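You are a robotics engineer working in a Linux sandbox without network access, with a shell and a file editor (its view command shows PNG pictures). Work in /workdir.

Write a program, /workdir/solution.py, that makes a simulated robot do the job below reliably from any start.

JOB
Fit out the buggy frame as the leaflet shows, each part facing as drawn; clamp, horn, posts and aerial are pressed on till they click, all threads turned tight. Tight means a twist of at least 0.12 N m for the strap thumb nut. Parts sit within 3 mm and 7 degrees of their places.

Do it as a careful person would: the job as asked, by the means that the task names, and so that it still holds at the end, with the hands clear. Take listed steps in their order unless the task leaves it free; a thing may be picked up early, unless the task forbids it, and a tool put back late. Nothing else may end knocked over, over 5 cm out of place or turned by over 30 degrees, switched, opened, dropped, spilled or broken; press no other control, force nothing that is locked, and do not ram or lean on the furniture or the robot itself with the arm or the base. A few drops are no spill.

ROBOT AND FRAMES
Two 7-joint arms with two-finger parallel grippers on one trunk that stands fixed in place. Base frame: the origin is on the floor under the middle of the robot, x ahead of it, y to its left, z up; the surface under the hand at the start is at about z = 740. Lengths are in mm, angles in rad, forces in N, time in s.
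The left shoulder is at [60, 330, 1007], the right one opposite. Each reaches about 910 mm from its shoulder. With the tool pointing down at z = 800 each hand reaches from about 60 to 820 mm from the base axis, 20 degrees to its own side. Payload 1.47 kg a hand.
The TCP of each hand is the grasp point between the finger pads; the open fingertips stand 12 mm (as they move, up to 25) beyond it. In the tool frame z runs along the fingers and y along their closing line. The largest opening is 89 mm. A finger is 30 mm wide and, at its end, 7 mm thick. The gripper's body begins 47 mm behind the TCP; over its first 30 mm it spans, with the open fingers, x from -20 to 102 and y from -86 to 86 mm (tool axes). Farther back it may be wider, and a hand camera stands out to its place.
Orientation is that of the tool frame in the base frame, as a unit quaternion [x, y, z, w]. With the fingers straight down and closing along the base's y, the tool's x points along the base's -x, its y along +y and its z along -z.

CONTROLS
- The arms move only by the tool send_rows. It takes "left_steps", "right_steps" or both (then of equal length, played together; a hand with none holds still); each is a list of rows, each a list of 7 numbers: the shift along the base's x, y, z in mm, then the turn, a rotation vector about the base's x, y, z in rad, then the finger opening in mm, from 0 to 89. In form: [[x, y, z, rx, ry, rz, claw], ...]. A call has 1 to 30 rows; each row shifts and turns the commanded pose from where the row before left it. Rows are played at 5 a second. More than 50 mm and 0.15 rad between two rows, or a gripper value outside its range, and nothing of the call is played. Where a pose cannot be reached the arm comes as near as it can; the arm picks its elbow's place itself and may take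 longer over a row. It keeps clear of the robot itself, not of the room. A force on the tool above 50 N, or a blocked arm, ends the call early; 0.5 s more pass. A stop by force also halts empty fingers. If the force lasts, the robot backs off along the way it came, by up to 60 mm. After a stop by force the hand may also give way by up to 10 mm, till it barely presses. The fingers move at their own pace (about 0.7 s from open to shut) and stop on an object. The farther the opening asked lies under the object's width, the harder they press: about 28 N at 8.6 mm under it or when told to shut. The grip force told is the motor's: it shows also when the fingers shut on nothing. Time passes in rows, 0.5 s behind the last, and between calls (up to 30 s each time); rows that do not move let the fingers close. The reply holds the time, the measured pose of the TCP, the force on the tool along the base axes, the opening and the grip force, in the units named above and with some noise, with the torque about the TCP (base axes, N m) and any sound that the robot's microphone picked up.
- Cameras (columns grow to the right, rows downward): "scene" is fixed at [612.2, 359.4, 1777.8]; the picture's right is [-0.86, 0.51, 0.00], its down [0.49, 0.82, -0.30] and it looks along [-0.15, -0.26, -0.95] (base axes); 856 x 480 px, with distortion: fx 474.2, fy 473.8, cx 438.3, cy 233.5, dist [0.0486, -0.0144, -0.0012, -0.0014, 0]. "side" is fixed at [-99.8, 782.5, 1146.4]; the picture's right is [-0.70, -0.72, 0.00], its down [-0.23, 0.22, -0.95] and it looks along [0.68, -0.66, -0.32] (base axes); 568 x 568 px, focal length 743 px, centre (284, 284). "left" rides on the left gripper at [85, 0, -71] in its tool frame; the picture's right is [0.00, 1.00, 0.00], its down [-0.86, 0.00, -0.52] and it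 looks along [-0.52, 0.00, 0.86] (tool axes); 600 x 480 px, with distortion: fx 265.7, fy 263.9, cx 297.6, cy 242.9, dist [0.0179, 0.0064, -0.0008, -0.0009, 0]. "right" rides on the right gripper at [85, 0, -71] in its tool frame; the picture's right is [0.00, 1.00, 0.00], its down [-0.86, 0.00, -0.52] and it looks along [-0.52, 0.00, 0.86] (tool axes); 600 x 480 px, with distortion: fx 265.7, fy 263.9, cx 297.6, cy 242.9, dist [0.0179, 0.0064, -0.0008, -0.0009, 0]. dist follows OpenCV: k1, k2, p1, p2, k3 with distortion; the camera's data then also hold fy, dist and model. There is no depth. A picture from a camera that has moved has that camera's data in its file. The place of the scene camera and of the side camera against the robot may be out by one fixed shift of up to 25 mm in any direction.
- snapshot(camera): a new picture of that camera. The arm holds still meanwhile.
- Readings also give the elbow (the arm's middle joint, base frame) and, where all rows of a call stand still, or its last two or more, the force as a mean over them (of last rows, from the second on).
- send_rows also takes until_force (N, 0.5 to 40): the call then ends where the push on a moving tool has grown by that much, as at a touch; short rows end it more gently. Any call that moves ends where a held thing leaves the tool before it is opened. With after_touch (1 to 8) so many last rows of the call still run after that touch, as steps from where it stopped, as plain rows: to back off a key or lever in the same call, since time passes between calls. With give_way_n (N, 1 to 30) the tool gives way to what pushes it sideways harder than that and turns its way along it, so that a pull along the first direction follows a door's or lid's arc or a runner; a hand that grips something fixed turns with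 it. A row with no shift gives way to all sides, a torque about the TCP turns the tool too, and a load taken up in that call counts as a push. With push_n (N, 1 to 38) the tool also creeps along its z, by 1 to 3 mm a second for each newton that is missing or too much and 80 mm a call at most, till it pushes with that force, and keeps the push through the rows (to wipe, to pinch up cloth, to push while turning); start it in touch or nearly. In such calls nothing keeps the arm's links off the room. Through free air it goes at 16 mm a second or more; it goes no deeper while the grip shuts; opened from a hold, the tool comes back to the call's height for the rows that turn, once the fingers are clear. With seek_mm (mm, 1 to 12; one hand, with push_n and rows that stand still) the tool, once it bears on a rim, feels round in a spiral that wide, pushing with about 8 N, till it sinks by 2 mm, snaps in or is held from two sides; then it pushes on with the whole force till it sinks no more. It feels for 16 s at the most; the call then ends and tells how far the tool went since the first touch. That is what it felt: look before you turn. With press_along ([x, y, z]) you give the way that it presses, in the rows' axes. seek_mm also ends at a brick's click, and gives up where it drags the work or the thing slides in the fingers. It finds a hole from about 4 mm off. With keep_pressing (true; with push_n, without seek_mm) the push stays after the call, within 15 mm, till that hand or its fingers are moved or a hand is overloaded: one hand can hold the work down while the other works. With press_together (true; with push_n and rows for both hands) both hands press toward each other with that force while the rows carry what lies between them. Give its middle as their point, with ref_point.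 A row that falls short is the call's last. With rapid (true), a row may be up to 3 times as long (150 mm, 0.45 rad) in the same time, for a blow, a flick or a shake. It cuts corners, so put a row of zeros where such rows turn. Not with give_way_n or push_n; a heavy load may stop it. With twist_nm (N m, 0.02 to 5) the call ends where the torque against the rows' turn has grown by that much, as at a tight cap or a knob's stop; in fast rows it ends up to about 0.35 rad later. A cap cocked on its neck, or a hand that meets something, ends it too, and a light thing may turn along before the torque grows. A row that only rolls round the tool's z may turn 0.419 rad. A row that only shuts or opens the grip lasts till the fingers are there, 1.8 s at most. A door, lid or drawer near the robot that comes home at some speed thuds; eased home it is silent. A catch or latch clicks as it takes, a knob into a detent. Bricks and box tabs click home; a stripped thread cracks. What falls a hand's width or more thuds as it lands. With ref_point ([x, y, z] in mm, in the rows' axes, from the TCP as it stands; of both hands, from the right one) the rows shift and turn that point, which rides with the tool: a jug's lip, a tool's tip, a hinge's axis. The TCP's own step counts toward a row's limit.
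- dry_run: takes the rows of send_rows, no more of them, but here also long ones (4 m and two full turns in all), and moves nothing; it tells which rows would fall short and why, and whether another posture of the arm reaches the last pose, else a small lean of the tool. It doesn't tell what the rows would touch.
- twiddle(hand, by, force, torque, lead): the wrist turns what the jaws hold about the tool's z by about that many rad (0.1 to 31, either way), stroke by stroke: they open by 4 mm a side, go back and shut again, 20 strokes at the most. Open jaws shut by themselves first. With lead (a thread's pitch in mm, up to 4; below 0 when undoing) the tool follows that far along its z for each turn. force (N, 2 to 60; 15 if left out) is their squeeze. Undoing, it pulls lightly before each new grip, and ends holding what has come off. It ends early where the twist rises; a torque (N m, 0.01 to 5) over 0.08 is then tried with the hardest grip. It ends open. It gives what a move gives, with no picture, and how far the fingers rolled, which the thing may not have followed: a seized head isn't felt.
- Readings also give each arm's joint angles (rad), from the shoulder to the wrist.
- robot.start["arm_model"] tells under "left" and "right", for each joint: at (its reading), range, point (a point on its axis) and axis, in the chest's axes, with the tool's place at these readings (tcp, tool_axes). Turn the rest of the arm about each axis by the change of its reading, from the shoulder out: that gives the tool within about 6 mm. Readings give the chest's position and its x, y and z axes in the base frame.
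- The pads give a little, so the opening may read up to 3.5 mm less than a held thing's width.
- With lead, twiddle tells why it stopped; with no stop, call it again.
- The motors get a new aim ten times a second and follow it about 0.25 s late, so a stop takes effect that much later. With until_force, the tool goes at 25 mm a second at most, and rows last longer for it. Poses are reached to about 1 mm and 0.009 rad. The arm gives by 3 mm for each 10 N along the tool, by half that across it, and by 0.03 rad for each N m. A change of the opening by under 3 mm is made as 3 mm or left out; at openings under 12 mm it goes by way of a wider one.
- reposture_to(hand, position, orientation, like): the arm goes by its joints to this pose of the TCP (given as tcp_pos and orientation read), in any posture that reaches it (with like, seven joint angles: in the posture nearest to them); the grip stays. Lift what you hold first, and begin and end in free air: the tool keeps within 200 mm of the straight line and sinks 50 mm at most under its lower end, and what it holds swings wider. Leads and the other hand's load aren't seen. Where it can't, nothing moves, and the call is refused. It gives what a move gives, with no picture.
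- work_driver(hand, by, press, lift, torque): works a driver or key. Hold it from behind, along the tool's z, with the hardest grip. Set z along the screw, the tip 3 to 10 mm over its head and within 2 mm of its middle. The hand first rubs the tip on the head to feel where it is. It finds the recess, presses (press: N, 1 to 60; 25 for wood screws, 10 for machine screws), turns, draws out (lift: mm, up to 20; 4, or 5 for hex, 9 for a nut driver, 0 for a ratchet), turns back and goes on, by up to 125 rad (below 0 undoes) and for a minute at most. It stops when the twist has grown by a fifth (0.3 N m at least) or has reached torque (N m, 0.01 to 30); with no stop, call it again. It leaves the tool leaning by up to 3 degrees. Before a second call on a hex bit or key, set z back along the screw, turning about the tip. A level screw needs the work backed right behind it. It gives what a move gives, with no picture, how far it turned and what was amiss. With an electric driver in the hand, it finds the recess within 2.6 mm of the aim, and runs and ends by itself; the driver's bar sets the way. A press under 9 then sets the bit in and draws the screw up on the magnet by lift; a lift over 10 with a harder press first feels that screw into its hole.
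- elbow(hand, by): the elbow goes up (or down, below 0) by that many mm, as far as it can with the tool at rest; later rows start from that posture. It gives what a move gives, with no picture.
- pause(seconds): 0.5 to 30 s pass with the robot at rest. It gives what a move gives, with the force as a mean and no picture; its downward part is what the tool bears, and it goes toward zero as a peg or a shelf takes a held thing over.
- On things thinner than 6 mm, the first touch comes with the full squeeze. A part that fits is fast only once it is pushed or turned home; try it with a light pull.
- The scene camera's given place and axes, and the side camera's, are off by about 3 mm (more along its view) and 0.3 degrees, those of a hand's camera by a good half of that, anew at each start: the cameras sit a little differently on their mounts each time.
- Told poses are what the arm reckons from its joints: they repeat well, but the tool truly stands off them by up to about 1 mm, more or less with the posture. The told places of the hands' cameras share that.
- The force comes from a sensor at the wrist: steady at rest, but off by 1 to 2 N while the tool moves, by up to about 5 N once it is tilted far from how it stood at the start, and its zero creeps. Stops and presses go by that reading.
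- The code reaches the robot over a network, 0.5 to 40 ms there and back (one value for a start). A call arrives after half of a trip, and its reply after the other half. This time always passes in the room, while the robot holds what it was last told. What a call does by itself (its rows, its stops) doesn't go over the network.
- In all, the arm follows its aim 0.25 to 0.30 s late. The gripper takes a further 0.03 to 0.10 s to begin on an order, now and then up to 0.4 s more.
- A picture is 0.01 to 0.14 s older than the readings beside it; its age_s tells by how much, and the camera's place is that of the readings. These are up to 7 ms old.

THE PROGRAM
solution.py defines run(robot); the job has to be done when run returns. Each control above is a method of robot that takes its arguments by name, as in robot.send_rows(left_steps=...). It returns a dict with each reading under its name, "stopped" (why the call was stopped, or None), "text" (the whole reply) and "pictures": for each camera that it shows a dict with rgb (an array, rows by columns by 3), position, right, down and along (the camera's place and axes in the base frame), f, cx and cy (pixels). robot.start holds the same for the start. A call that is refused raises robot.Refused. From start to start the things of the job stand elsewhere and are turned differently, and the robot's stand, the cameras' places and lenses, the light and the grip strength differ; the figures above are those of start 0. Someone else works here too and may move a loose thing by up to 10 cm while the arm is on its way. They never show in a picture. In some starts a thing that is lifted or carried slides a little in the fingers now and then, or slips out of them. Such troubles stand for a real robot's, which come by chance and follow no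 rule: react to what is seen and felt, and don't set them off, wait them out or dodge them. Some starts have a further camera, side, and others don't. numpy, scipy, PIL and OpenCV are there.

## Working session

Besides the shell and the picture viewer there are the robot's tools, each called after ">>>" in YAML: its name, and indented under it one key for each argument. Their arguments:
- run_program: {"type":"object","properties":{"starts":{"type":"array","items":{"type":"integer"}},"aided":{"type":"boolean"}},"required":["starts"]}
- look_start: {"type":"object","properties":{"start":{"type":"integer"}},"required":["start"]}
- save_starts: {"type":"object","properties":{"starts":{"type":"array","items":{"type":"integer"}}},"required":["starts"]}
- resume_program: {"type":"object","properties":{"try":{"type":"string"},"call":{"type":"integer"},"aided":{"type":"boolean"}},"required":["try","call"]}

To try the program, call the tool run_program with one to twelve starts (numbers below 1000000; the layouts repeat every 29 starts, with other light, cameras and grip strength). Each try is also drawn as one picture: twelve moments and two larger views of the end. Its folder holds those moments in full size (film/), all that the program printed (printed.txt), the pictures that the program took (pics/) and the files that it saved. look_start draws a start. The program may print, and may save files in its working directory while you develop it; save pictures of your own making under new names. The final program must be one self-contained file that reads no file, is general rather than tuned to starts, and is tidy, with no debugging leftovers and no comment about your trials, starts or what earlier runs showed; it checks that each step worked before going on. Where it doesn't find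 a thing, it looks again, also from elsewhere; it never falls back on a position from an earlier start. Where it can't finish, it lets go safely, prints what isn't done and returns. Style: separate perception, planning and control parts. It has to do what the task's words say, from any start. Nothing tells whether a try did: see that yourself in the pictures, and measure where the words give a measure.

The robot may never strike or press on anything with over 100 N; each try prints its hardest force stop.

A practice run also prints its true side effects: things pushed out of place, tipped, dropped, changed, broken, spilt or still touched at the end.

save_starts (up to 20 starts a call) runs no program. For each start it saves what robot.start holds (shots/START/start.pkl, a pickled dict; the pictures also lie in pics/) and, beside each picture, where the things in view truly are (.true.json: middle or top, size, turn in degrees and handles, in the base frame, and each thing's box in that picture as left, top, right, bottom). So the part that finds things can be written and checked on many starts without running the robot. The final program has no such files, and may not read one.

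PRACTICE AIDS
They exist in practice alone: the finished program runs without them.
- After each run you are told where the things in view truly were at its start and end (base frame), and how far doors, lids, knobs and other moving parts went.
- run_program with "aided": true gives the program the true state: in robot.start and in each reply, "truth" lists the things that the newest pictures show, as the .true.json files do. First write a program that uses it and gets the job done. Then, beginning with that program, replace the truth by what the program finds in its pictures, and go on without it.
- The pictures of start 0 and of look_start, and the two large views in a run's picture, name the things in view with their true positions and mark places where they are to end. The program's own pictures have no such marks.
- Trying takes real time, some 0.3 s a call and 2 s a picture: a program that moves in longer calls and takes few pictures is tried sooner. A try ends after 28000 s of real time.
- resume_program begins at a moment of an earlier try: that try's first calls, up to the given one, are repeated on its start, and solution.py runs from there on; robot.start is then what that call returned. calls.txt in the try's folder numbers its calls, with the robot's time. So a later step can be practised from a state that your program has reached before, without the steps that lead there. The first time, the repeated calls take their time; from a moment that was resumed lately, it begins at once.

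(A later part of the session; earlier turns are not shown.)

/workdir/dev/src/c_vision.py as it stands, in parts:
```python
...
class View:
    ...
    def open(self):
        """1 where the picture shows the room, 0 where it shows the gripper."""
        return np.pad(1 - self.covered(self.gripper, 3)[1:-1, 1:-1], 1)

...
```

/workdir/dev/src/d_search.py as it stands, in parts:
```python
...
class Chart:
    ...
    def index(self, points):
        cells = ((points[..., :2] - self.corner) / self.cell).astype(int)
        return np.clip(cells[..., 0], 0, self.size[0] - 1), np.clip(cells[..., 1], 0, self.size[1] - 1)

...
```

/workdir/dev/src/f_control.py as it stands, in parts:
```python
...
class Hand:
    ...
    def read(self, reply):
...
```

>>> run_program:
  starts: [255,256,257,258,259,260,261,262,263,264]

```text
start 255: the program ran to its end; ended at 1135 s after 640 calls; force stops 0; side effects: none; picture: runs/064_start255/film.png
truly, at the start (base frame, mm): buggy motor middle [489.0, 420.0, 758.0], turned -23.0 degrees; speed controller middle [794.0, 336.0, 751.0], turned 50.0 degrees; receiver middle [380.0, 392.0, 749.0], turned -179.0 degrees; steering servo middle [366.0, -222.0, 762.0], turned 18.0 degrees; drive pack middle [402.0, 132.0, 751.0], turned -89.0 degrees; pack strap middle [444.0, -65.0, 749.0], turned -87.0 degrees; front buffer middle [479.0, 262.0, 749.0], turned 107.0 degrees; buffer brace middle [342.0, 195.0, 748.0], turned 171.0 degrees; short red damper stay middle [650.0, -203.0, 767.0], turned -90.0 degrees; tall blue damper stay middle [650.0, -259.0, 774.0], turned -90.0 degrees; motor clamp middle [567.0, 339.0, 748.0], turned 103.0 degrees; strap thumb nut middle [350.0, -13.0, 746.0], turned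 -108.0 degrees; body post middle [538.0, -201.0, 778.0], turned -90.0 degrees; strap thumb nut middle [401.0, -168.0, 746.0], turned -111.0 degrees; body post middle [538.0, -261.0, 778.0], turned -90.0 degrees; servo horn middle [784.0, -263.0, 746.0], turned -143.0 degrees
truly, at the end (base frame, mm): buggy motor middle [615.0, 130.0, 762.0], turned -90.0 degrees; speed controller middle [615.0, 69.0, 755.0], turned -90.0 degrees; receiver middle [616.0, 27.0, 753.0], turned -90.0 degrees; steering servo middle [615.0, -16.0, 766.0], turned -90.0 degrees; drive pack middle [542.0, 57.0, 755.0], turned -90.0 degrees; pack strap middle [542.0, 57.0, 776.0], turned 90.0 degrees; front buffer middle [579.0, -131.0, 753.0], turned -90.0 degrees; buffer brace middle [579.0, -129.0, 770.0], turned -90.0 degrees; short red damper stay middle [579.0, -70.0, 789.0], turned -90.0 degrees; tall blue damper stay middle [580.0, 188.0, 796.0], turned -90.0 degrees; motor clamp middle [618.0, 123.0, 767.0], turned -91.0 degrees; strap thumb nut middle [541.0, -21.0, 779.0], turned 30.0 degrees; body post middle [607.0, -129.0, 797.0], turned 150.0 degrees; strap thumb nut middle [542.0, 135.0, 779.0], turned 52.0 degrees; body post middle [551.0, -129.0, 797.0], turned 135.0 degrees; servo horn middle [606.0, -26.0, 791.0], turned -89.0 degrees
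pack: the fingers missed the pack
aerial: the aerial moved in the fingers
aerial: the aerial moved in the fingers
All parts are fitted.

start 256: the program ran to its end; ended at 1237 s after 710 calls; force stops 0; side effects: none; picture: runs/064_start256/film.png
truly, at the start (base frame, mm): buggy motor middle [837.0, 334.0, 758.0], turned -134.0 degrees; speed controller middle [637.0, 335.0, 751.0], turned 48.0 degrees; receiver middle [537.0, 298.0, 749.0], turned 125.0 degrees; steering servo middle [461.0, -314.0, 762.0], turned 108.0 degrees; drive pack middle [497.0, 110.0, 751.0], turned -106.0 degrees; pack strap middle [558.0, -80.0, 749.0], turned -91.0 degrees; front buffer middle [628.0, 204.0, 749.0], turned -89.0 degrees; buffer brace middle [487.0, -99.0, 748.0], turned 126.0 degrees; short red damper stay middle [748.0, -243.0, 767.0], turned -76.0 degrees; tall blue damper stay middle [762.0, -297.0, 774.0], turned -76.0 degrees; motor clamp middle [454.0, 320.0, 748.0], turned -79.0 degrees; strap thumb nut middle [479.0, -171.0, 746.0], turned 150.0 degrees; body post middle [639.0, -268.0, 778.0], turned -76.0 degrees; strap thumb nut middle [880.0, -225.0, 746.0], turned -177.0 degrees; body post middle [654.0, -326.0, 778.0], turned -76.0 degrees; servo horn middle [529.0, -265.0, 746.0], turned -44.0 degrees
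truly, at the end (base frame, mm): buggy motor middle [714.0, 80.0, 762.0], turned -90.0 degrees; speed controller middle [713.0, 19.0, 755.0], turned 90.0 degrees; receiver middle [713.0, -23.0, 753.0], turned 90.0 degrees; steering servo middle [713.0, -66.0, 766.0], turned -90.0 degrees; drive pack middle [639.0, 8.0, 755.0], turned 90.0 degrees; pack strap middle [639.0, 8.0, 776.0], turned 90.0 degrees; front buffer middle [676.0, -181.0, 753.0], turned -90.0 degrees; buffer brace middle [676.0, -179.0, 770.0], turned 90.0 degrees; short red damper stay middle [676.0, -121.0, 789.0], turned 90.0 degrees; tall blue damper stay middle [677.0, 137.0, 796.0], turned -90.0 degrees; motor clamp middle [715.0, 73.0, 767.0], turned -90.0 degrees; strap thumb nut middle [638.0, -70.0, 779.0], turned 153.0 degrees; body post middle [704.0, -179.0, 797.0], turned 14.0 degrees; strap thumb nut middle [639.0, 86.0, 779.0], turned 9.0 degrees; body post middle [648.0, -178.0, 797.0], turned -60.0 degrees; servo horn middle [704.0, -76.0, 791.0], turned -89.0 degrees
clamp: the clamp is not home
All parts are fitted.

start 257: the program ran to its end; ended at 1276 s after 750 calls; force stops 0; side effects: none; picture: runs/064_start257/film.png
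truly, at the start (base frame, mm): buggy motor middle [452.0, 221.0, 758.0], turned -175.0 degrees; speed controller middle [339.0, 148.0, 751.0], turned 112.0 degrees; receiver middle [485.0, 279.0, 749.0], turned -46.0 degrees; steering servo middle [257.0, -160.0, 762.0], turned -175.0 degrees; drive pack middle [280.0, 32.0, 751.0], turned 106.0 degrees; pack strap middle [320.0, -167.0, 749.0], turned -81.0 degrees; front buffer middle [442.0, 159.0, 749.0], turned -91.0 degrees; buffer brace middle [319.0, -439.0, 748.0], turned 36.0 degrees; short red damper stay middle [550.0, -293.0, 767.0], turned -91.0 degrees; tall blue damper stay middle [549.0, -349.0, 774.0], turned -91.0 degrees; motor clamp middle [408.0, 302.0, 748.0], turned -153.0 degrees; strap thumb nut middle [303.0, -342.0, 746.0], turned -167.0 degrees; body post middle [438.0, -290.0, 778.0], turned -91.0 degrees; strap thumb nut middle [265.0, -296.0, 746.0], turned -83.0 degrees; body post middle [437.0, -350.0, 778.0], turned -91.0 degrees; servo horn middle [633.0, -260.0, 746.0], turned 38.0 degrees
truly, at the end (base frame, mm): buggy motor middle [513.0, 33.0, 762.0], turned -91.0 degrees; speed controller middle [511.0, -28.0, 755.0], turned 89.0 degrees; receiver middle [510.0, -70.0, 753.0], turned 89.0 degrees; steering servo middle [509.0, -113.0, 766.0], turned -91.0 degrees; drive pack middle [437.0, -39.0, 755.0], turned -91.0 degrees; pack strap middle [436.0, -38.0, 776.0], turned 89.0 degrees; front buffer middle [472.0, -228.0, 753.0], turned -91.0 degrees; buffer brace middle [472.0, -225.0, 770.0], turned 90.0 degrees; short red damper stay middle [473.0, -167.0, 789.0], turned 89.0 degrees; tall blue damper stay middle [476.0, 91.0, 796.0], turned -91.0 degrees; motor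 clamp middle [514.0, 26.0, 767.0], turned -91.0 degrees; strap thumb nut middle [436.0, -116.0, 779.0], turned 178.0 degrees; body post middle [500.0, -225.0, 797.0], turned 44.0 degrees; strap thumb nut middle [438.0, 40.0, 779.0], turned 71.0 degrees; body post middle [444.0, -225.0, 797.0], turned -30.0 degrees; servo horn middle [500.0, -123.0, 791.0], turned -89.0 degrees
motor: the motor is not home
nut: the nut slipped
tall stay: the tall stay is not home
All parts are fitted.

start 258: the program ran to its end; ended at 1111 s after 601 calls; force stops 0; side effects: none; picture: runs/064_start258/film.png
truly, at the start (base frame, mm): buggy motor middle [562.0, 347.0, 762.0], turned 92.0 degrees; speed controller middle [377.0, 332.0, 751.0], turned -130.0 degrees; receiver middle [657.0, 203.0, 749.0], turned -89.0 degrees; steering servo middle [276.0, -122.0, 762.0], turned -115.0 degrees; drive pack middle [278.0, 1.0, 751.0], turned 90.0 degrees; pack strap middle [342.0, -92.0, 749.0], turned -84.0 degrees; front buffer middle [406.0, 223.0, 749.0], turned -94.0 degrees; buffer brace middle [286.0, 164.0, 748.0], turned 28.0 degrees; short red damper stay middle [554.0, -256.0, 767.0], turned -87.0 degrees; tall blue damper stay middle [557.0, -312.0, 774.0], turned -87.0 degrees; motor clamp middle [459.0, 314.0, 748.0], turned -147.0 degrees; strap thumb nut middle [291.0, -222.0, 746.0], turned 13.0 degrees; body post middle [442.0, -259.0, 778.0], turned -87.0 degrees; strap thumb nut middle [604.0, -96.0, 746.0], turned -106.0 degrees; body post middle [445.0, -319.0, 778.0], turned -87.0 degrees; servo horn middle [296.0, -323.0, 746.0], turned -54.0 degrees
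truly, at the end (base frame, mm): buggy motor middle [513.0, 76.0, 762.0], turned -90.0 degrees; speed controller middle [514.0, 16.0, 755.0], turned 90.0 degrees; receiver middle [514.0, -27.0, 753.0], turned -90.0 degrees; steering servo middle [513.0, -70.0, 766.0], turned -89.0 degrees; drive pack middle [439.0, 3.0, 755.0], turned 90.0 degrees; pack strap middle [440.0, 3.0, 776.0], turned -90.0 degrees; front buffer middle [478.0, -185.0, 753.0], turned -90.0 degrees; buffer brace middle [478.0, -182.0, 770.0], turned 90.0 degrees; short red damper stay middle [478.0, -125.0, 789.0], turned 90.0 degrees; tall blue damper stay middle [476.0, 134.0, 796.0], turned -90.0 degrees; motor clamp middle [515.0, 70.0, 767.0], turned 90.0 degrees; strap thumb nut middle [439.0, 81.0, 779.0], turned 125.0 degrees; body post middle [506.0, -182.0, 797.0], turned 92.0 degrees; strap thumb nut middle [440.0, -74.0, 779.0], turned 106.0 degrees; body post middle [450.0, -182.0, 797.0], turned -87.0 degrees; servo horn middle [505.0, -80.0, 791.0], turned -88.0 degrees
All parts are fitted.

start 259: the program ran to its end; ended at 1445 s after 922 calls; force stops 0; side effects: none; picture: runs/064_start259/film.png
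truly, at the start (base frame, mm): buggy motor middle [509.0, 262.0, 758.0], turned -143.0 degrees; speed controller middle [676.0, 202.0, 751.0], turned -21.0 degrees; receiver middle [387.0, 131.0, 749.0], turned -148.0 degrees; steering servo middle [269.0, -390.0, 762.0], turned 33.0 degrees; drive pack middle [294.0, 11.0, 751.0], turned 131.0 degrees; pack strap middle [328.0, -196.0, 749.0], turned -78.0 degrees; front buffer middle [550.0, 112.0, 749.0], turned -91.0 degrees; buffer brace middle [256.0, -271.0, 748.0], turned 178.0 degrees; short red damper stay middle [564.0, -364.0, 767.0], turned -93.0 degrees; tall blue damper stay middle [561.0, -420.0, 774.0], turned -93.0 degrees; motor clamp middle [298.0, 166.0, 748.0], turned -49.0 degrees; strap thumb nut middle [324.0, -453.0, 746.0], turned 141.0 degrees; body post middle [452.0, -356.0, 778.0], turned -93.0 degrees; strap thumb nut middle [641.0, -325.0, 746.0], turned -97.0 degrees; body post middle [449.0, -416.0, 778.0], turned -93.0 degrees; servo horn middle [322.0, -370.0, 746.0], turned -142.0 degrees
truly, at the end (base frame, mm): buggy motor middle [532.0, 24.0, 762.0], turned -84.0 degrees; speed controller middle [536.0, -37.0, 755.0], turned -83.0 degrees; receiver middle [541.0, -78.0, 753.0], turned -83.0 degrees; steering servo middle [546.0, -121.0, 766.0], turned -83.0 degrees; drive pack middle [464.0, -56.0, 755.0], turned -83.0 degrees; pack strap middle [465.0, -56.0, 776.0], turned 97.0 degrees; front buffer middle [524.0, -240.0, 753.0], turned -84.0 degrees; buffer brace middle [523.0, -237.0, 770.0], turned -84.0 degrees; short red damper stay middle [517.0, -180.0, 789.0], turned 97.0 degrees; tall blue damper stay middle [487.0, 76.0, 796.0], turned 97.0 degrees; motor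 clamp middle [532.0, 17.0, 767.0], turned 97.0 degrees; strap thumb nut middle [455.0, 21.0, 779.0], turned 80.0 degrees; body post middle [551.0, -234.0, 797.0], turned 49.0 degrees; strap thumb nut middle [473.0, -134.0, 779.0], turned 69.0 degrees; body post middle [495.0, -240.0, 797.0], turned -42.0 degrees; servo horn middle [539.0, -132.0, 791.0], turned -82.0 degrees
servo: the servo moved in the fingers
motor: the motor is not home
pack: the pack moved in the fingers
tall stay: the tall stay moved in the fingers
aerial: the aerial is no longer square in the fingers
aerial: the frame is not where it was
tall stay: the tall stay leans
short stay: the short stay leans
All parts are fitted.

start 260: the program ran to its end; ended at 1172 s after 659 calls; force stops 0; side effects: none; picture: runs/064_start260/film.png
truly, at the start (base frame, mm): buggy motor middle [718.0, 223.0, 758.0], turned 142.0 degrees; speed controller middle [642.0, 259.0, 751.0], turned -111.0 degrees; receiver middle [351.0, 238.0, 749.0], turned -50.0 degrees; steering servo middle [230.0, -244.0, 762.0], turned 145.0 degrees; drive pack middle [278.0, 191.0, 751.0], turned -91.0 degrees; pack strap middle [344.0, -106.0, 749.0], turned -88.0 degrees; front buffer middle [452.0, 215.0, 749.0], turned -90.0 degrees; buffer brace middle [260.0, -108.0, 748.0], turned -130.0 degrees; short red damper stay middle [550.0, -253.0, 767.0], turned -90.0 degrees; tall blue damper stay middle [550.0, -309.0, 774.0], turned -90.0 degrees; motor clamp middle [300.0, 40.0, 748.0], turned 90.0 degrees; strap thumb nut middle [294.0, -187.0, 746.0], turned -3.0 degrees; body post middle [438.0, -251.0, 778.0], turned -90.0 degrees; strap thumb nut middle [352.0, -357.0, 746.0], turned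 -23.0 degrees; body post middle [438.0, -311.0, 778.0], turned -90.0 degrees; servo horn middle [372.0, -230.0, 752.0], turned 113.0 degrees
truly, at the end (base frame, mm): buggy motor middle [517.0, 80.0, 762.0], turned -91.0 degrees; speed controller middle [514.0, 19.0, 755.0], turned -91.0 degrees; receiver middle [513.0, -23.0, 753.0], turned 90.0 degrees; steering servo middle [513.0, -65.0, 766.0], turned -91.0 degrees; drive pack middle [440.0, 9.0, 755.0], turned -91.0 degrees; pack strap middle [439.0, 8.0, 776.0], turned -90.0 degrees; front buffer middle [475.0, -181.0, 753.0], turned -91.0 degrees; buffer brace middle [475.0, -178.0, 770.0], turned 89.0 degrees; short red damper stay middle [475.0, -120.0, 789.0], turned -91.0 degrees; tall blue damper stay middle [479.0, 138.0, 796.0], turned -91.0 degrees; motor clamp middle [516.0, 74.0, 767.0], turned -91.0 degrees; strap thumb nut middle [438.0, -69.0, 779.0], turned 80.0 degrees; body post middle [503.0, -178.0, 797.0], turned -121.0 degrees; strap thumb nut middle [440.0, 87.0, 779.0], turned -104.0 degrees; body post middle [447.0, -177.0, 797.0], turned -105.0 degrees; servo horn middle [504.0, -76.0, 791.0], turned -87.0 degrees
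motor: the motor is not home
pack: the pack is not where it was
strap: the strap slipped
All parts are fitted.

start 261: the program ran to its end; ended at 1206 s after 698 calls; force stops 0; side effects: none; picture: runs/064_start261/film.png
truly, at the start (base frame, mm): buggy motor middle [557.0, 420.0, 758.0], turned 94.0 degrees; speed controller middle [463.0, 416.0, 751.0], turned 44.0 degrees; receiver middle [356.0, 371.0, 749.0], turned -46.0 degrees; steering servo middle [397.0, -137.0, 762.0], turned -110.0 degrees; drive pack middle [393.0, 224.0, 751.0], turned 168.0 degrees; pack strap middle [453.0, 13.0, 749.0], turned -92.0 degrees; front buffer middle [470.0, 301.0, 749.0], turned -87.0 degrees; buffer brace middle [355.0, 111.0, 748.0], turned 163.0 degrees; short red damper stay middle [636.0, -146.0, 767.0], turned -87.0 degrees; tall blue damper stay middle [639.0, -202.0, 774.0], turned -87.0 degrees; motor clamp middle [740.0, 376.0, 748.0], turned 102.0 degrees; strap thumb nut middle [361.0, 15.0, 746.0], turned 72.0 degrees; body post middle [524.0, -149.0, 778.0], turned -87.0 degrees; strap thumb nut middle [771.0, -179.0, 746.0], turned -18.0 degrees; body post middle [527.0, -209.0, 778.0], turned -87.0 degrees; servo horn middle [397.0, -30.0, 746.0], turned 104.0 degrees
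truly, at the end (base frame, mm): buggy motor middle [615.0, 177.0, 762.0], turned -93.0 degrees; speed controller middle [610.0, 117.0, 755.0], turned 87.0 degrees; receiver middle [608.0, 75.0, 753.0], turned -93.0 degrees; steering servo middle [605.0, 32.0, 766.0], turned -93.0 degrees; drive pack middle [536.0, 109.0, 755.0], turned 87.0 degrees; pack strap middle [535.0, 109.0, 776.0], turned -93.0 degrees; front buffer middle [563.0, -82.0, 753.0], turned -93.0 degrees; buffer brace middle [563.0, -79.0, 770.0], turned -93.0 degrees; short red damper stay middle [566.0, -21.0, 789.0], turned -93.0 degrees; tall blue damper stay middle [580.0, 237.0, 796.0], turned -93.0 degrees; motor clamp middle [615.0, 171.0, 767.0], turned -93.0 degrees; strap thumb nut middle [531.0, 31.0, 779.0], turned 71.0 degrees; body post middle [591.0, -80.0, 797.0], turned -29.0 degrees; strap thumb nut middle [539.0, 187.0, 779.0], turned -123.0 degrees; body post middle [535.0, -77.0, 797.0], turned 120.0 degrees; servo horn middle [595.0, 22.0, 791.0], turned -94.0 degrees
motor: the motor slipped
motor: the left hand fell short
motor: the motor is not home
buffer: the buffer moved in the fingers
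All parts are fitted.

start 262: the program ran to its end; ended at 1122 s after 593 calls; force stops 0; side effects: none; picture: runs/064_start262/film.png
truly, at the start (base frame, mm): buggy motor middle [833.0, 365.0, 758.0], turned 89.0 degrees; speed controller middle [370.0, 271.0, 751.0], turned -37.0 degrees; receiver middle [437.0, 260.0, 749.0], turned 170.0 degrees; steering servo middle [360.0, -138.0, 762.0], turned -55.0 degrees; drive pack middle [389.0, 171.0, 751.0], turned -28.0 degrees; pack strap middle [444.0, -62.0, 749.0], turned -84.0 degrees; front buffer middle [544.0, 280.0, 749.0], turned -97.0 degrees; buffer brace middle [364.0, -25.0, 748.0], turned 67.0 degrees; short red damper stay middle [640.0, -199.0, 767.0], turned -92.0 degrees; tall blue damper stay middle [639.0, -255.0, 774.0], turned -92.0 degrees; motor clamp middle [459.0, 364.0, 748.0], turned -150.0 degrees; strap thumb nut middle [358.0, -245.0, 746.0], turned 149.0 degrees; body post middle [528.0, -194.0, 778.0], turned -92.0 degrees; strap thumb nut middle [777.0, -207.0, 746.0], turned 180.0 degrees; body post middle [527.0, -254.0, 778.0], turned -92.0 degrees; servo horn middle [376.0, 55.0, 746.0], turned 135.0 degrees
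truly, at the end (base frame, mm): buggy motor middle [614.0, 135.0, 762.0], turned -88.0 degrees; speed controller middle [612.0, 74.0, 755.0], turned 92.0 degrees; receiver middle [614.0, 32.0, 753.0], turned 92.0 degrees; steering servo middle [615.0, -11.0, 766.0], turned -88.0 degrees; drive pack middle [539.0, 60.0, 755.0], turned -88.0 degrees; pack strap middle [538.0, 59.0, 776.0], turned -88.0 degrees; front buffer middle [583.0, -127.0, 753.0], turned -88.0 degrees; buffer brace middle [583.0, -125.0, 770.0], turned 92.0 degrees; short red damper stay middle [581.0, -66.0, 789.0], turned -88.0 degrees; tall blue damper stay middle [571.0, 191.0, 796.0], turned -88.0 degrees; motor clamp middle [612.0, 129.0, 767.0], turned -88.0 degrees; strap thumb nut middle [541.0, -18.0, 779.0], turned -33.0 degrees; body post middle [611.0, -124.0, 797.0], turned 149.0 degrees; strap thumb nut middle [536.0, 138.0, 779.0], turned -61.0 degrees; body post middle [555.0, -126.0, 797.0], turned 137.0 degrees; servo horn middle [606.0, -21.0, 791.0], turned -90.0 degrees
All parts are fitted.

start 263: the program ran to its end; ended at 1096 s after 600 calls; force stops 0; side effects: none; picture: runs/064_start263/film.png
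truly, at the start (base frame, mm): buggy motor middle [835.0, 135.0, 758.0], turned 49.0 degrees; speed controller middle [471.0, 152.0, 751.0], turned 175.0 degrees; receiver middle [561.0, 224.0, 749.0], turned 117.0 degrees; steering servo middle [345.0, -397.0, 762.0], turned 101.0 degrees; drive pack middle [428.0, 45.0, 751.0], turned -84.0 degrees; pack strap middle [431.0, -195.0, 749.0], turned 82.0 degrees; front buffer middle [330.0, -34.0, 749.0], turned 173.0 degrees; buffer brace middle [367.0, -205.0, 748.0], turned -14.0 degrees; short red damper stay middle [665.0, -382.0, 767.0], turned -94.0 degrees; tall blue damper stay middle [661.0, -438.0, 774.0], turned -94.0 degrees; motor clamp middle [353.0, 85.0, 748.0], turned -156.0 degrees; strap thumb nut middle [314.0, -137.0, 746.0], turned -30.0 degrees; body post middle [554.0, -372.0, 778.0], turned -94.0 degrees; strap thumb nut middle [441.0, -337.0, 746.0], turned -30.0 degrees; body post middle [549.0, -432.0, 778.0], turned -94.0 degrees; servo horn middle [476.0, -319.0, 746.0], turned 178.0 degrees
truly, at the end (base frame, mm): buggy motor middle [620.0, -22.0, 762.0], turned -90.0 degrees; speed controller middle [618.0, -82.0, 755.0], turned 90.0 degrees; receiver middle [617.0, -125.0, 753.0], turned 90.0 degrees; steering servo middle [617.0, -168.0, 766.0], turned -91.0 degrees; drive pack middle [543.0, -94.0, 755.0], turned 90.0 degrees; pack strap middle [544.0, -94.0, 776.0], turned 90.0 degrees; front buffer middle [581.0, -283.0, 753.0], turned -91.0 degrees; buffer brace middle [581.0, -280.0, 770.0], turned -90.0 degrees; short red damper stay middle [581.0, -223.0, 789.0], turned -90.0 degrees; tall blue damper stay middle [582.0, 36.0, 796.0], turned -90.0 degrees; motor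 clamp middle [620.0, -29.0, 767.0], turned 90.0 degrees; strap thumb nut middle [544.0, -16.0, 779.0], turned 170.0 degrees; body post middle [609.0, -280.0, 797.0], turned -20.0 degrees; strap thumb nut middle [543.0, -172.0, 779.0], turned -15.0 degrees; body post middle [553.0, -280.0, 797.0], turned 130.0 degrees; servo horn middle [608.0, -177.0, 791.0], turned -93.0 degrees
strap: the fingers missed the strap
All parts are fitted.

start 264: the program ran to its end; ended at 1255 s after 729 calls; force stops 0; side effects: none; picture: runs/064_start264/film.png
truly, at the start (base frame, mm): buggy motor middle [452.0, 378.0, 758.0], turned 171.0 degrees; speed controller middle [514.0, 315.0, 751.0], turned 4.0 degrees; receiver middle [293.0, 73.0, 749.0], turned -170.0 degrees; steering servo middle [290.0, -114.0, 762.0], turned -6.0 degrees; drive pack middle [335.0, 238.0, 751.0], turned -168.0 degrees; pack strap middle [362.0, -3.0, 749.0], turned -95.0 degrees; front buffer middle [732.0, 380.0, 749.0], turned 60.0 degrees; buffer brace middle [298.0, -18.0, 748.0], turned -20.0 degrees; short red damper stay middle [592.0, -152.0, 767.0], turned -86.0 degrees; tall blue damper stay middle [596.0, -208.0, 774.0], turned -86.0 degrees; motor clamp middle [314.0, 385.0, 748.0], turned 51.0 degrees; strap thumb nut middle [771.0, -198.0, 746.0], turned -63.0 degrees; body post middle [481.0, -158.0, 778.0], turned -86.0 degrees; strap thumb nut middle [399.0, -178.0, 748.0], turned 150.0 degrees; body post middle [485.0, -217.0, 778.0], turned -86.0 degrees; servo horn middle [683.0, -209.0, 746.0], turned -69.0 degrees
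truly, at the end (base frame, mm): buggy motor middle [569.0, 180.0, 762.0], turned -93.0 degrees; speed controller middle [565.0, 119.0, 755.0], turned -92.0 degrees; receiver middle [564.0, 78.0, 753.0], turned 88.0 degrees; steering servo middle [563.0, 34.0, 766.0], turned -93.0 degrees; drive pack middle [491.0, 110.0, 755.0], turned -92.0 degrees; pack strap middle [491.0, 111.0, 776.0], turned -92.0 degrees; front buffer middle [523.0, -80.0, 753.0], turned -91.0 degrees; buffer brace middle [523.0, -77.0, 770.0], turned 88.0 degrees; short red damper stay middle [525.0, -19.0, 789.0], turned -92.0 degrees; tall blue damper stay middle [534.0, 238.0, 796.0], turned 88.0 degrees; motor clamp middle [569.0, 174.0, 767.0], turned -92.0 degrees; strap thumb nut middle [494.0, 188.0, 779.0], turned -90.0 degrees; body post middle [551.0, -78.0, 797.0], turned 168.0 degrees; strap thumb nut middle [489.0, 32.0, 779.0], turned 109.0 degrees; body post middle [495.0, -76.0, 797.0], turned -163.0 degrees; servo horn middle [553.0, 25.0, 791.0], turned -95.0 degrees
motor: the motor is not home
clamp: the clamp slipped
post: the post is no longer square in the fingers
All parts are fitted.
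```

```bash
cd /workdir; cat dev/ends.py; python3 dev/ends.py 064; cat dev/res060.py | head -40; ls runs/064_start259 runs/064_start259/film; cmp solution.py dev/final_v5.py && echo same
```

```text
"""ends.py RUN: for each start, the crop round the aerial's seat in the last hand pictures"""
import sys,glob,json,os,numpy as np,cv2
tiles=[]
for d in sorted(glob.glob(f'runs/{sys.argv[1]}_start*')):
    pics=sorted(glob.glob(d+'/pics/*.png'),key=lambda p:int(os.path.basename(p).split('_')[0]))[-3:]
    row=[cv2.resize(cv2.imread(p),(400,320),interpolation=cv2.INTER_AREA) for p in (pics[0],pics[2])]
    im=np.hstack(row); cv2.putText(im,d[-3:],(4,24),0,0.8,(0,255,255),2); tiles.append(im)
if len(tiles)%2: tiles.append(tiles[0]*0)
cv2.imwrite('out/ends.png',np.vstack([np.hstack(tiles[i:i+2]) for i in range(0,len(tiles),2)]))
import numpy as np
# order: motor controller receiver servo pack strap buffer brace short tall clamp horn | nuts | posts
D={233:"620 123 617 63 617 21 617 -23 543 51 543 50 581 -138 581 -135 581 -77 581 181 619 117 608 -33 543 -27 543 129 609 -135 553 -135",
234:"615 -15 613 -75 612 -117 612 -160 539 -86 539 -86 574 -275 574 -273 575 -214 578 43 615 -21 602 -170 537 -164 539 -8 602 -273 546 -272",
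235:"569 181 563 121 561 79 558 36 489 114 489 113 514 -77 515 -74 519 -17 534 241 568 175 549 27 484 36 493 191 543 -76 487 -73",
236:"620 81 616 20 615 -22 615 -65 541 9 542 10 578 -180 578 -178 578 -119 580 139 618 74 606 -75 541 -69 542 87 605 -178 549 -177",
237:"615 83 614 22 614 -20 614 -63 540 10 540 11 578 -178 577 -176 577 -118 577 140 616 76 605 -73 540 -68 540 88 606 -176 550 -176",
238:"664 129 661 69 660 26 659 -16 587 59 587 59 621 -131 620 -128 621 -71 627 188 664 123 650 -26 585 -20 588 136 648 -129 592 -128",
239:"718 180 716 119 714 77 713 34 641 109 641 109 674 -80 675 -78 676 -19 682 240 719 174 704 24 639 32 643 188 702 -78 646 -77",
240:"669 -26 669 -86 670 -129 670 -172 595 -101 595 -100 638 -288 638 -285 636 -227 629 30 669 -33 662 -182 597 -178 593 -23 666 -285 610 -286",
241:"618 90 614 29 613 -12 610 -56 540 21 540 20 571 -169 571 -167 573 -109 583 148 618 83 601 -65 537 -58 543 98 598 -168 542 -166",
242:"670 128 668 67 667 25 667 -18 594 56 594 56 629 -132 629 -130 629 -72 634 186 671 121 657 -28 592 -21 595 135 656 -131 600 -130"}
names="motor controller receiver servo pack strap buffer brace short tall clamp horn nutF nutR postL postR".split()
nom=np.array([(-72.5,38),(-12,36),(30,36),(73,36),(0,-38),(0,-38),(188.5,0),(186,0),(128.5,0),(-128.5,0),(-66,38),(83,26.8),(78,-38),(-78,-38),(186,28),(186,-28)])
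N=nom[:,0]+1j*nom[:,1]; fixed=[10,12,13,14,15]
for s,t in D.items():
    v=np.array(t.split(),float); P=v[::2]+1j*v[1::2]
    a,b=N[fixed]-N[fixed].mean(),P[fixed]-P[fixed].mean(); r=(a.conj()*b).sum(); r/=abs(r)
    e=abs(P-(P[fixed].mean()+r*(N-N[fixed].mean())))
    print(s,'frame yaw %.1f'%np.degrees(np.angle(r)),'worst',names[e.argmax()],'%.1f mm'%e.max())
R=[]
for s,t in D.items():
    v=np.array(t.split(),float); P=v[::2]+1j*v[1::2]; use=[1,2,3,4,5,7,10,12,13,14,15]
    a,b=N[use]-N[use].mean(),P[use]-P[use].mean(); r=(a.conj()*b).sum(); r/=abs(r)
    e=(P-(P[use].mean()+r*(N-N[use].mean())))/r; R.append(e)
    print(s,'tall',np.round(e[9],1),'short',np.round(e[8],1),'motor',np.round(e[0],1),'horn',np.round(e[11],1))
R=np.array(R)
for n,m,sd in zip(names,R.mean(0),np.abs(R-R.mean(0)).max(0)): print(n,np.round(m,1),round(sd,1))
runs/064_start259:
calls.txt
film
film.png
pics
printed.txt
solution.py

runs/064_start259/film:
00_0s.png
01_38s.png
02_103s.png
03_151s.png
04_209s.png
05_294s.png
06_410s.png
07_567s.png
08_907s.png
09_1091s.png
10_1276s.png
11_1445s.png
same
```

View /workdir/out/ends.png

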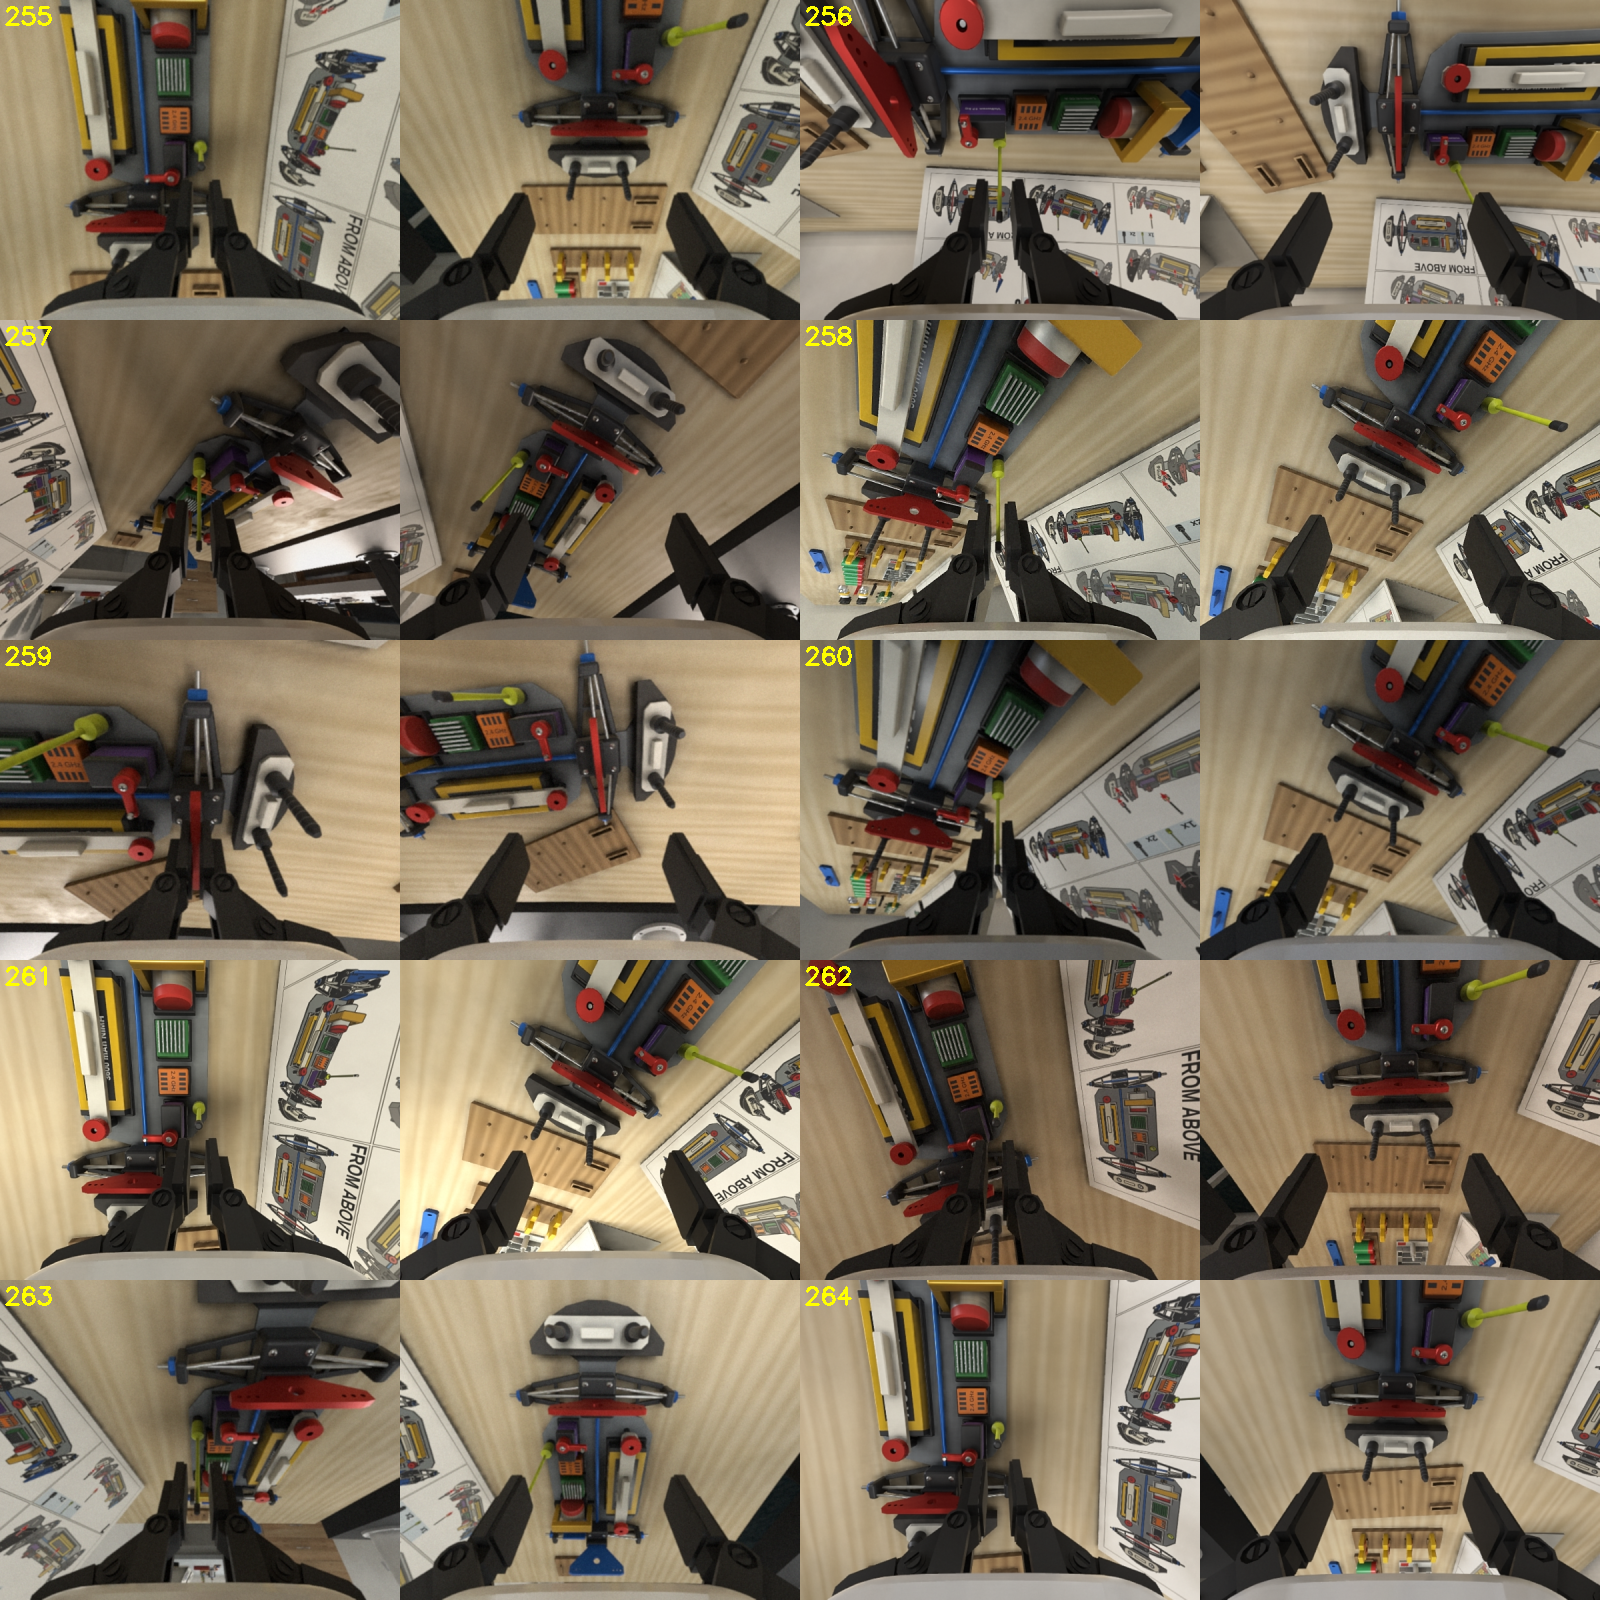

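```bash
cd /workdir; python3 - <<'E'
s=open('dev/res060.py').read()
i=s.index('D={'); j=s.index('names=')
D='''D={255:"615 130 615 69 616 27 615 -16 542 57 542 57 579 -131 579 -129 579 -70 580 188 618 123 606 -26 541 -21 542 135 607 -129 551 -129",
256:"714 80 713 19 713 -23 713 -66 639 8 639 8 676 -181 676 -179 676 -121 677 137 715 73 704 -76 638 -70 639 86 704 -179 648 -178",
257:"513 33 511 -28 510 -70 509 -113 437 -39 436 -38 472 -228 472 -225 473 -167 476 91 514 26 500 -123 436 -116 438 40 500 -225 444 -225",
258:"513 76 514 16 514 -27 513 -70 439 3 440 3 478 -185 478 -182 478 -125 476 134 515 70 505 -80 440 -74 439 81 506 -182 450 -182",
259:"532 24 536 -37 541 -78 546 -121 464 -56 465 -56 524 -240 523 -237 517 -180 487 76 532 17 539 -132 473 -134 455 21 551 -234 495 -240",
260:"517 80 514 19 513 -23 513 -65 440 9 439 8 475 -181 475 -178 475 -120 479 138 516 74 504 -76 438 -69 440 87 503 -178 447 -177",
261:"615 177 610 117 608 75 605 32 536 109 535 109 563 -82 563 -79 566 -21 580 237 615 171 595 22 531 31 539 187 591 -80 535 -77",
262:"614 135 612 74 614 32 615 -11 539 60 538 59 583 -127 583 -125 581 -66 571 191 612 129 606 -21 541 -18 536 138 611 -124 555 -126",
263:"620 -22 618 -82 617 -125 617 -168 543 -94 544 -94 581 -283 581 -280 581 -223 582 36 620 -29 608 -177 543 -172 544 -16 609 -280 553 -280",
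264:"569 180 565 119 564 78 563 34 491 110 491 111 523 -80 523 -77 525 -19 534 238 569 174 553 25 489 32 494 188 551 -78 495 -76"}
'''
open('dev/res064.py','w').write(s[:i]+D+s[j:])
E
python3 dev/res064.py
```

```text
255 frame yaw -90.2 worst motor 3.0 mm
256 frame yaw -90.3 worst motor 1.0 mm
257 frame yaw -90.9 worst tall 1.7 mm
258 frame yaw -89.8 worst motor 2.1 mm
259 frame yaw -83.5 worst strap 1.2 mm
260 frame yaw -90.7 worst horn 1.6 mm
261 frame yaw -93.1 worst tall 1.6 mm
262 frame yaw -88.0 worst motor 2.1 mm
263 frame yaw -90.2 worst tall 1.7 mm
264 frame yaw -91.9 worst controller 0.9 mm
255 tall (-2.5-0.1j) short (-1.5-0.2j) motor (-0.6-2.9j) horn (-0.1-0.1j)
256 tall (-1-0.6j) short (-0-0.2j) motor (-0.3-1.3j) horn (0.3+0.7j)
257 tall (-1.6-0.8j) short (-0.6+0.3j) motor (-0.2-0.9j) horn (0.5-0.2j)
258 tall (-2-1.1j) short 0.1j motor (0.2-2.3j) horn (0.6+0.5j)
259 tall (-0.6-0.4j) short (0.1+0.6j) motor (0.1+0.5j) horn (0.4+1j)
260 tall (-1.3-0.1j) short (-0.3-0.8j) motor (0.2+0.7j) horn (0.8+0.9j)
261 tall (-1.7-0.4j) short (-0.3-0.2j) motor (0.3-0.2j) horn (0.7-0.4j)
262 tall (-1.6-1j) short (-1.4+0.1j) motor (-0.2+2j) horn (-0-0.2j)
263 tall (-1.8-0.2j) short (0.2-0j) motor (0.1+0.1j) horn (-0.4-0j)
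264 tall (-0.7+0.7j) short (-0.6+0.1j) motor (0.1-0.5j) horn -0.2j
motor (-0-0.5j) 2.5
controller (0.2-0j) 0.8
receiver (0.2+0.1j) 0.7
servo (0.3-0.1j) 0.8
pack (-0+0.1j) 0.8
strap (-0+0j) 1.0
buffer (0.2+0.1j) 0.7
brace 0.1j 0.5
short (-0.4-0j) 1.1
tall (-1.5-0.4j) 1.3
clamp (-0.1-0.1j) 0.7
horn (0.3+0.2j) 0.9
nutF (-0.2-0.1j) 0.6
nutR (-0.1-0.1j) 0.6
postL (-0.1+0.1j) 0.4
postR (-0.2+0j) 0.5
```

```bash
cd /workdir; python3 dev/res060.py | sed -n 11,36p; for d in runs/055_start* runs/059_start* runs/062_start*; do echo -n "${d##*start}: "; grep -a -A12 '^== tall stay' $d/log.txt | grep -a -o 'seated .*' | tail -1; echo; done | grep seated; sed -n '/def room/,/^    def /p' dev/src/e_planning.py; grep -n '^RELEASE\|^PLAY' dev/src/*.py
```

```text
233 tall (-1.7+0j) short (-0.7-0j) motor (0.3+1j) horn (0.8+0.2j)
234 tall (-1.1-0.2j) short (-1+0.2j) motor (0.4-0.5j) horn (0.1-0.2j)
235 tall (-1.5-0.4j) short (-0+0.3j) motor (0.3+0.2j) horn (-0.3+0.8j)
236 tall (-2-1j) short (-1-0.1j) motor (-0.4+1.6j) horn (0.2+0.6j)
237 tall (-1.4-1.2j) short (-0.4-0.8j) motor (-0.5-1.1j) horn 0.3j
238 tall (-1.9-0.8j) short (0.2-0.6j) motor (0.2-0.4j) horn (-0+0.6j)
239 tall (-3.2-0.6j) short (-1.1+0.2j) motor (-0.2-1j) horn (0.6+0.3j)
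240 tall (-1.1-0.6j) short (-1-0.3j) motor (-0.1-0.1j) horn (0.2+0.1j)
241 tall (-0.9+0.1j) short (-0.7+0.4j) motor (-0.3-0.6j) horn (-0.2-0.2j)
242 tall (-1.8-0.2j) short (-0.8-0.4j) motor (-0.5-1.1j) horn (0.2-0.1j)
motor (-0.1-0.2j) 1.9
controller (-0+0.1j) 0.6
receiver (0.1+0j) 0.9
servo (0.2-0j) 0.9
pack (-0.1+0.1j) 0.7
strap (-0.1+0.2j) 1.0
buffer (-0.1+0.2j) 1.3
brace (-0+0.2j) 0.9
short (-0.7-0.1j) 0.9
tall (-1.6-0.5j) 1.6
clamp (-0.1-0.2j) 0.7
horn (0.2+0.2j) 0.7
nutF (-0.1+0j) 0.7
nutR -0.2j 0.7
postL -0.1j 0.4
postR (0.1-0.1j) 0.4
223: seated 0.81 -0.4 0.9 -0.1 | 0.0 0.0 0.6; TRUE [-0.4  0.1 -0.2] tilt 0/0 yaw -91.0/-90
225: seated 0.94 0.3 0.2 0.0 | 0.0 -0.0 0.2; TRUE [-0.5  0.2 -1. ] tilt 0/0 yaw -90.0/-90
226: seated 0.96 0.0 0.7 0.0 | -0.0 -0.0 0.0; TRUE [-0.4 -0.8  0.4] tilt 0/0 yaw -91.0/-91
229: seated 0.94 -0.3 -0.0 0.0 | 0.0 0.0 -0.1; TRUE [ 0.7 -0.1  0.1] tilt 0/0 yaw 91.0/-89
231: seated 0.94 -0.0 0.4 0.1 | 0.0 -0.0 0.1; TRUE [ 0.1 -0.9  0.2] tilt 0/0 yaw -89.0/-89
217: seated 0.90 1.7 0.9 0.0 | -0.0 -0.0 -0.3; TRUE [-1.  -0.3 -0.4] tilt 0/0 yaw -91.0/-92
224: seated 0.92 0.5 -0.1 0.0 | 0.0 -0.0 0.1; TRUE [-0.3  0.5 -0.5] tilt 0/0 yaw -89.0/-89
227: seated 0.94 -0.4 0.2 0.0 | -0.0 0.0 -0.1; TRUE [ 1.1  0.5 -1.3] tilt 0/1 yaw 92.0/-88
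228: seated 0.89 1.5 0.6 0.0 | 0.0 -0.0 -0.1; TRUE [-1.3 -0.3 -0.4] tilt 0/0 yaw -87.0/-87
230: seated 0.78 -0.2 0.1 -0.0 | -0.0 0.0 0.4; TRUE [-0.9 -0.2 -0.6] tilt 0/0 yaw -88.0/-89
    def room(self, tool, width):
        """By how much the fingers can open round a thing at this pose; 0 if they hardly can."""
        return next((play for play in (PLAY, 8, 6, RELEASE)
                     if self.admits(tool[None], np.array([width]), play, tight=True)), 0)


@dataclass
class Leg:
    """One pick and put: by which hand, with which grip, and from and to which poses of the thing."""
    side: str
    grip: np.ndarray
    width: float
    source: np.ndarray
    target: np.ndarray
    cost: float
    square: bool
    last: bool = True


class Stances:
    """For one arm and each grip, the best of some poses of a thing; closely checked only on demand."""

    def __init__(self, planner, side, places, play, extra=0.0, seating=False):
dev/src/e_planning.py:110:PLAY = 12    # how much wider than a thing the fingers come to it
dev/src/e_planning.py:111:RELEASE = 4  # and leave it
```

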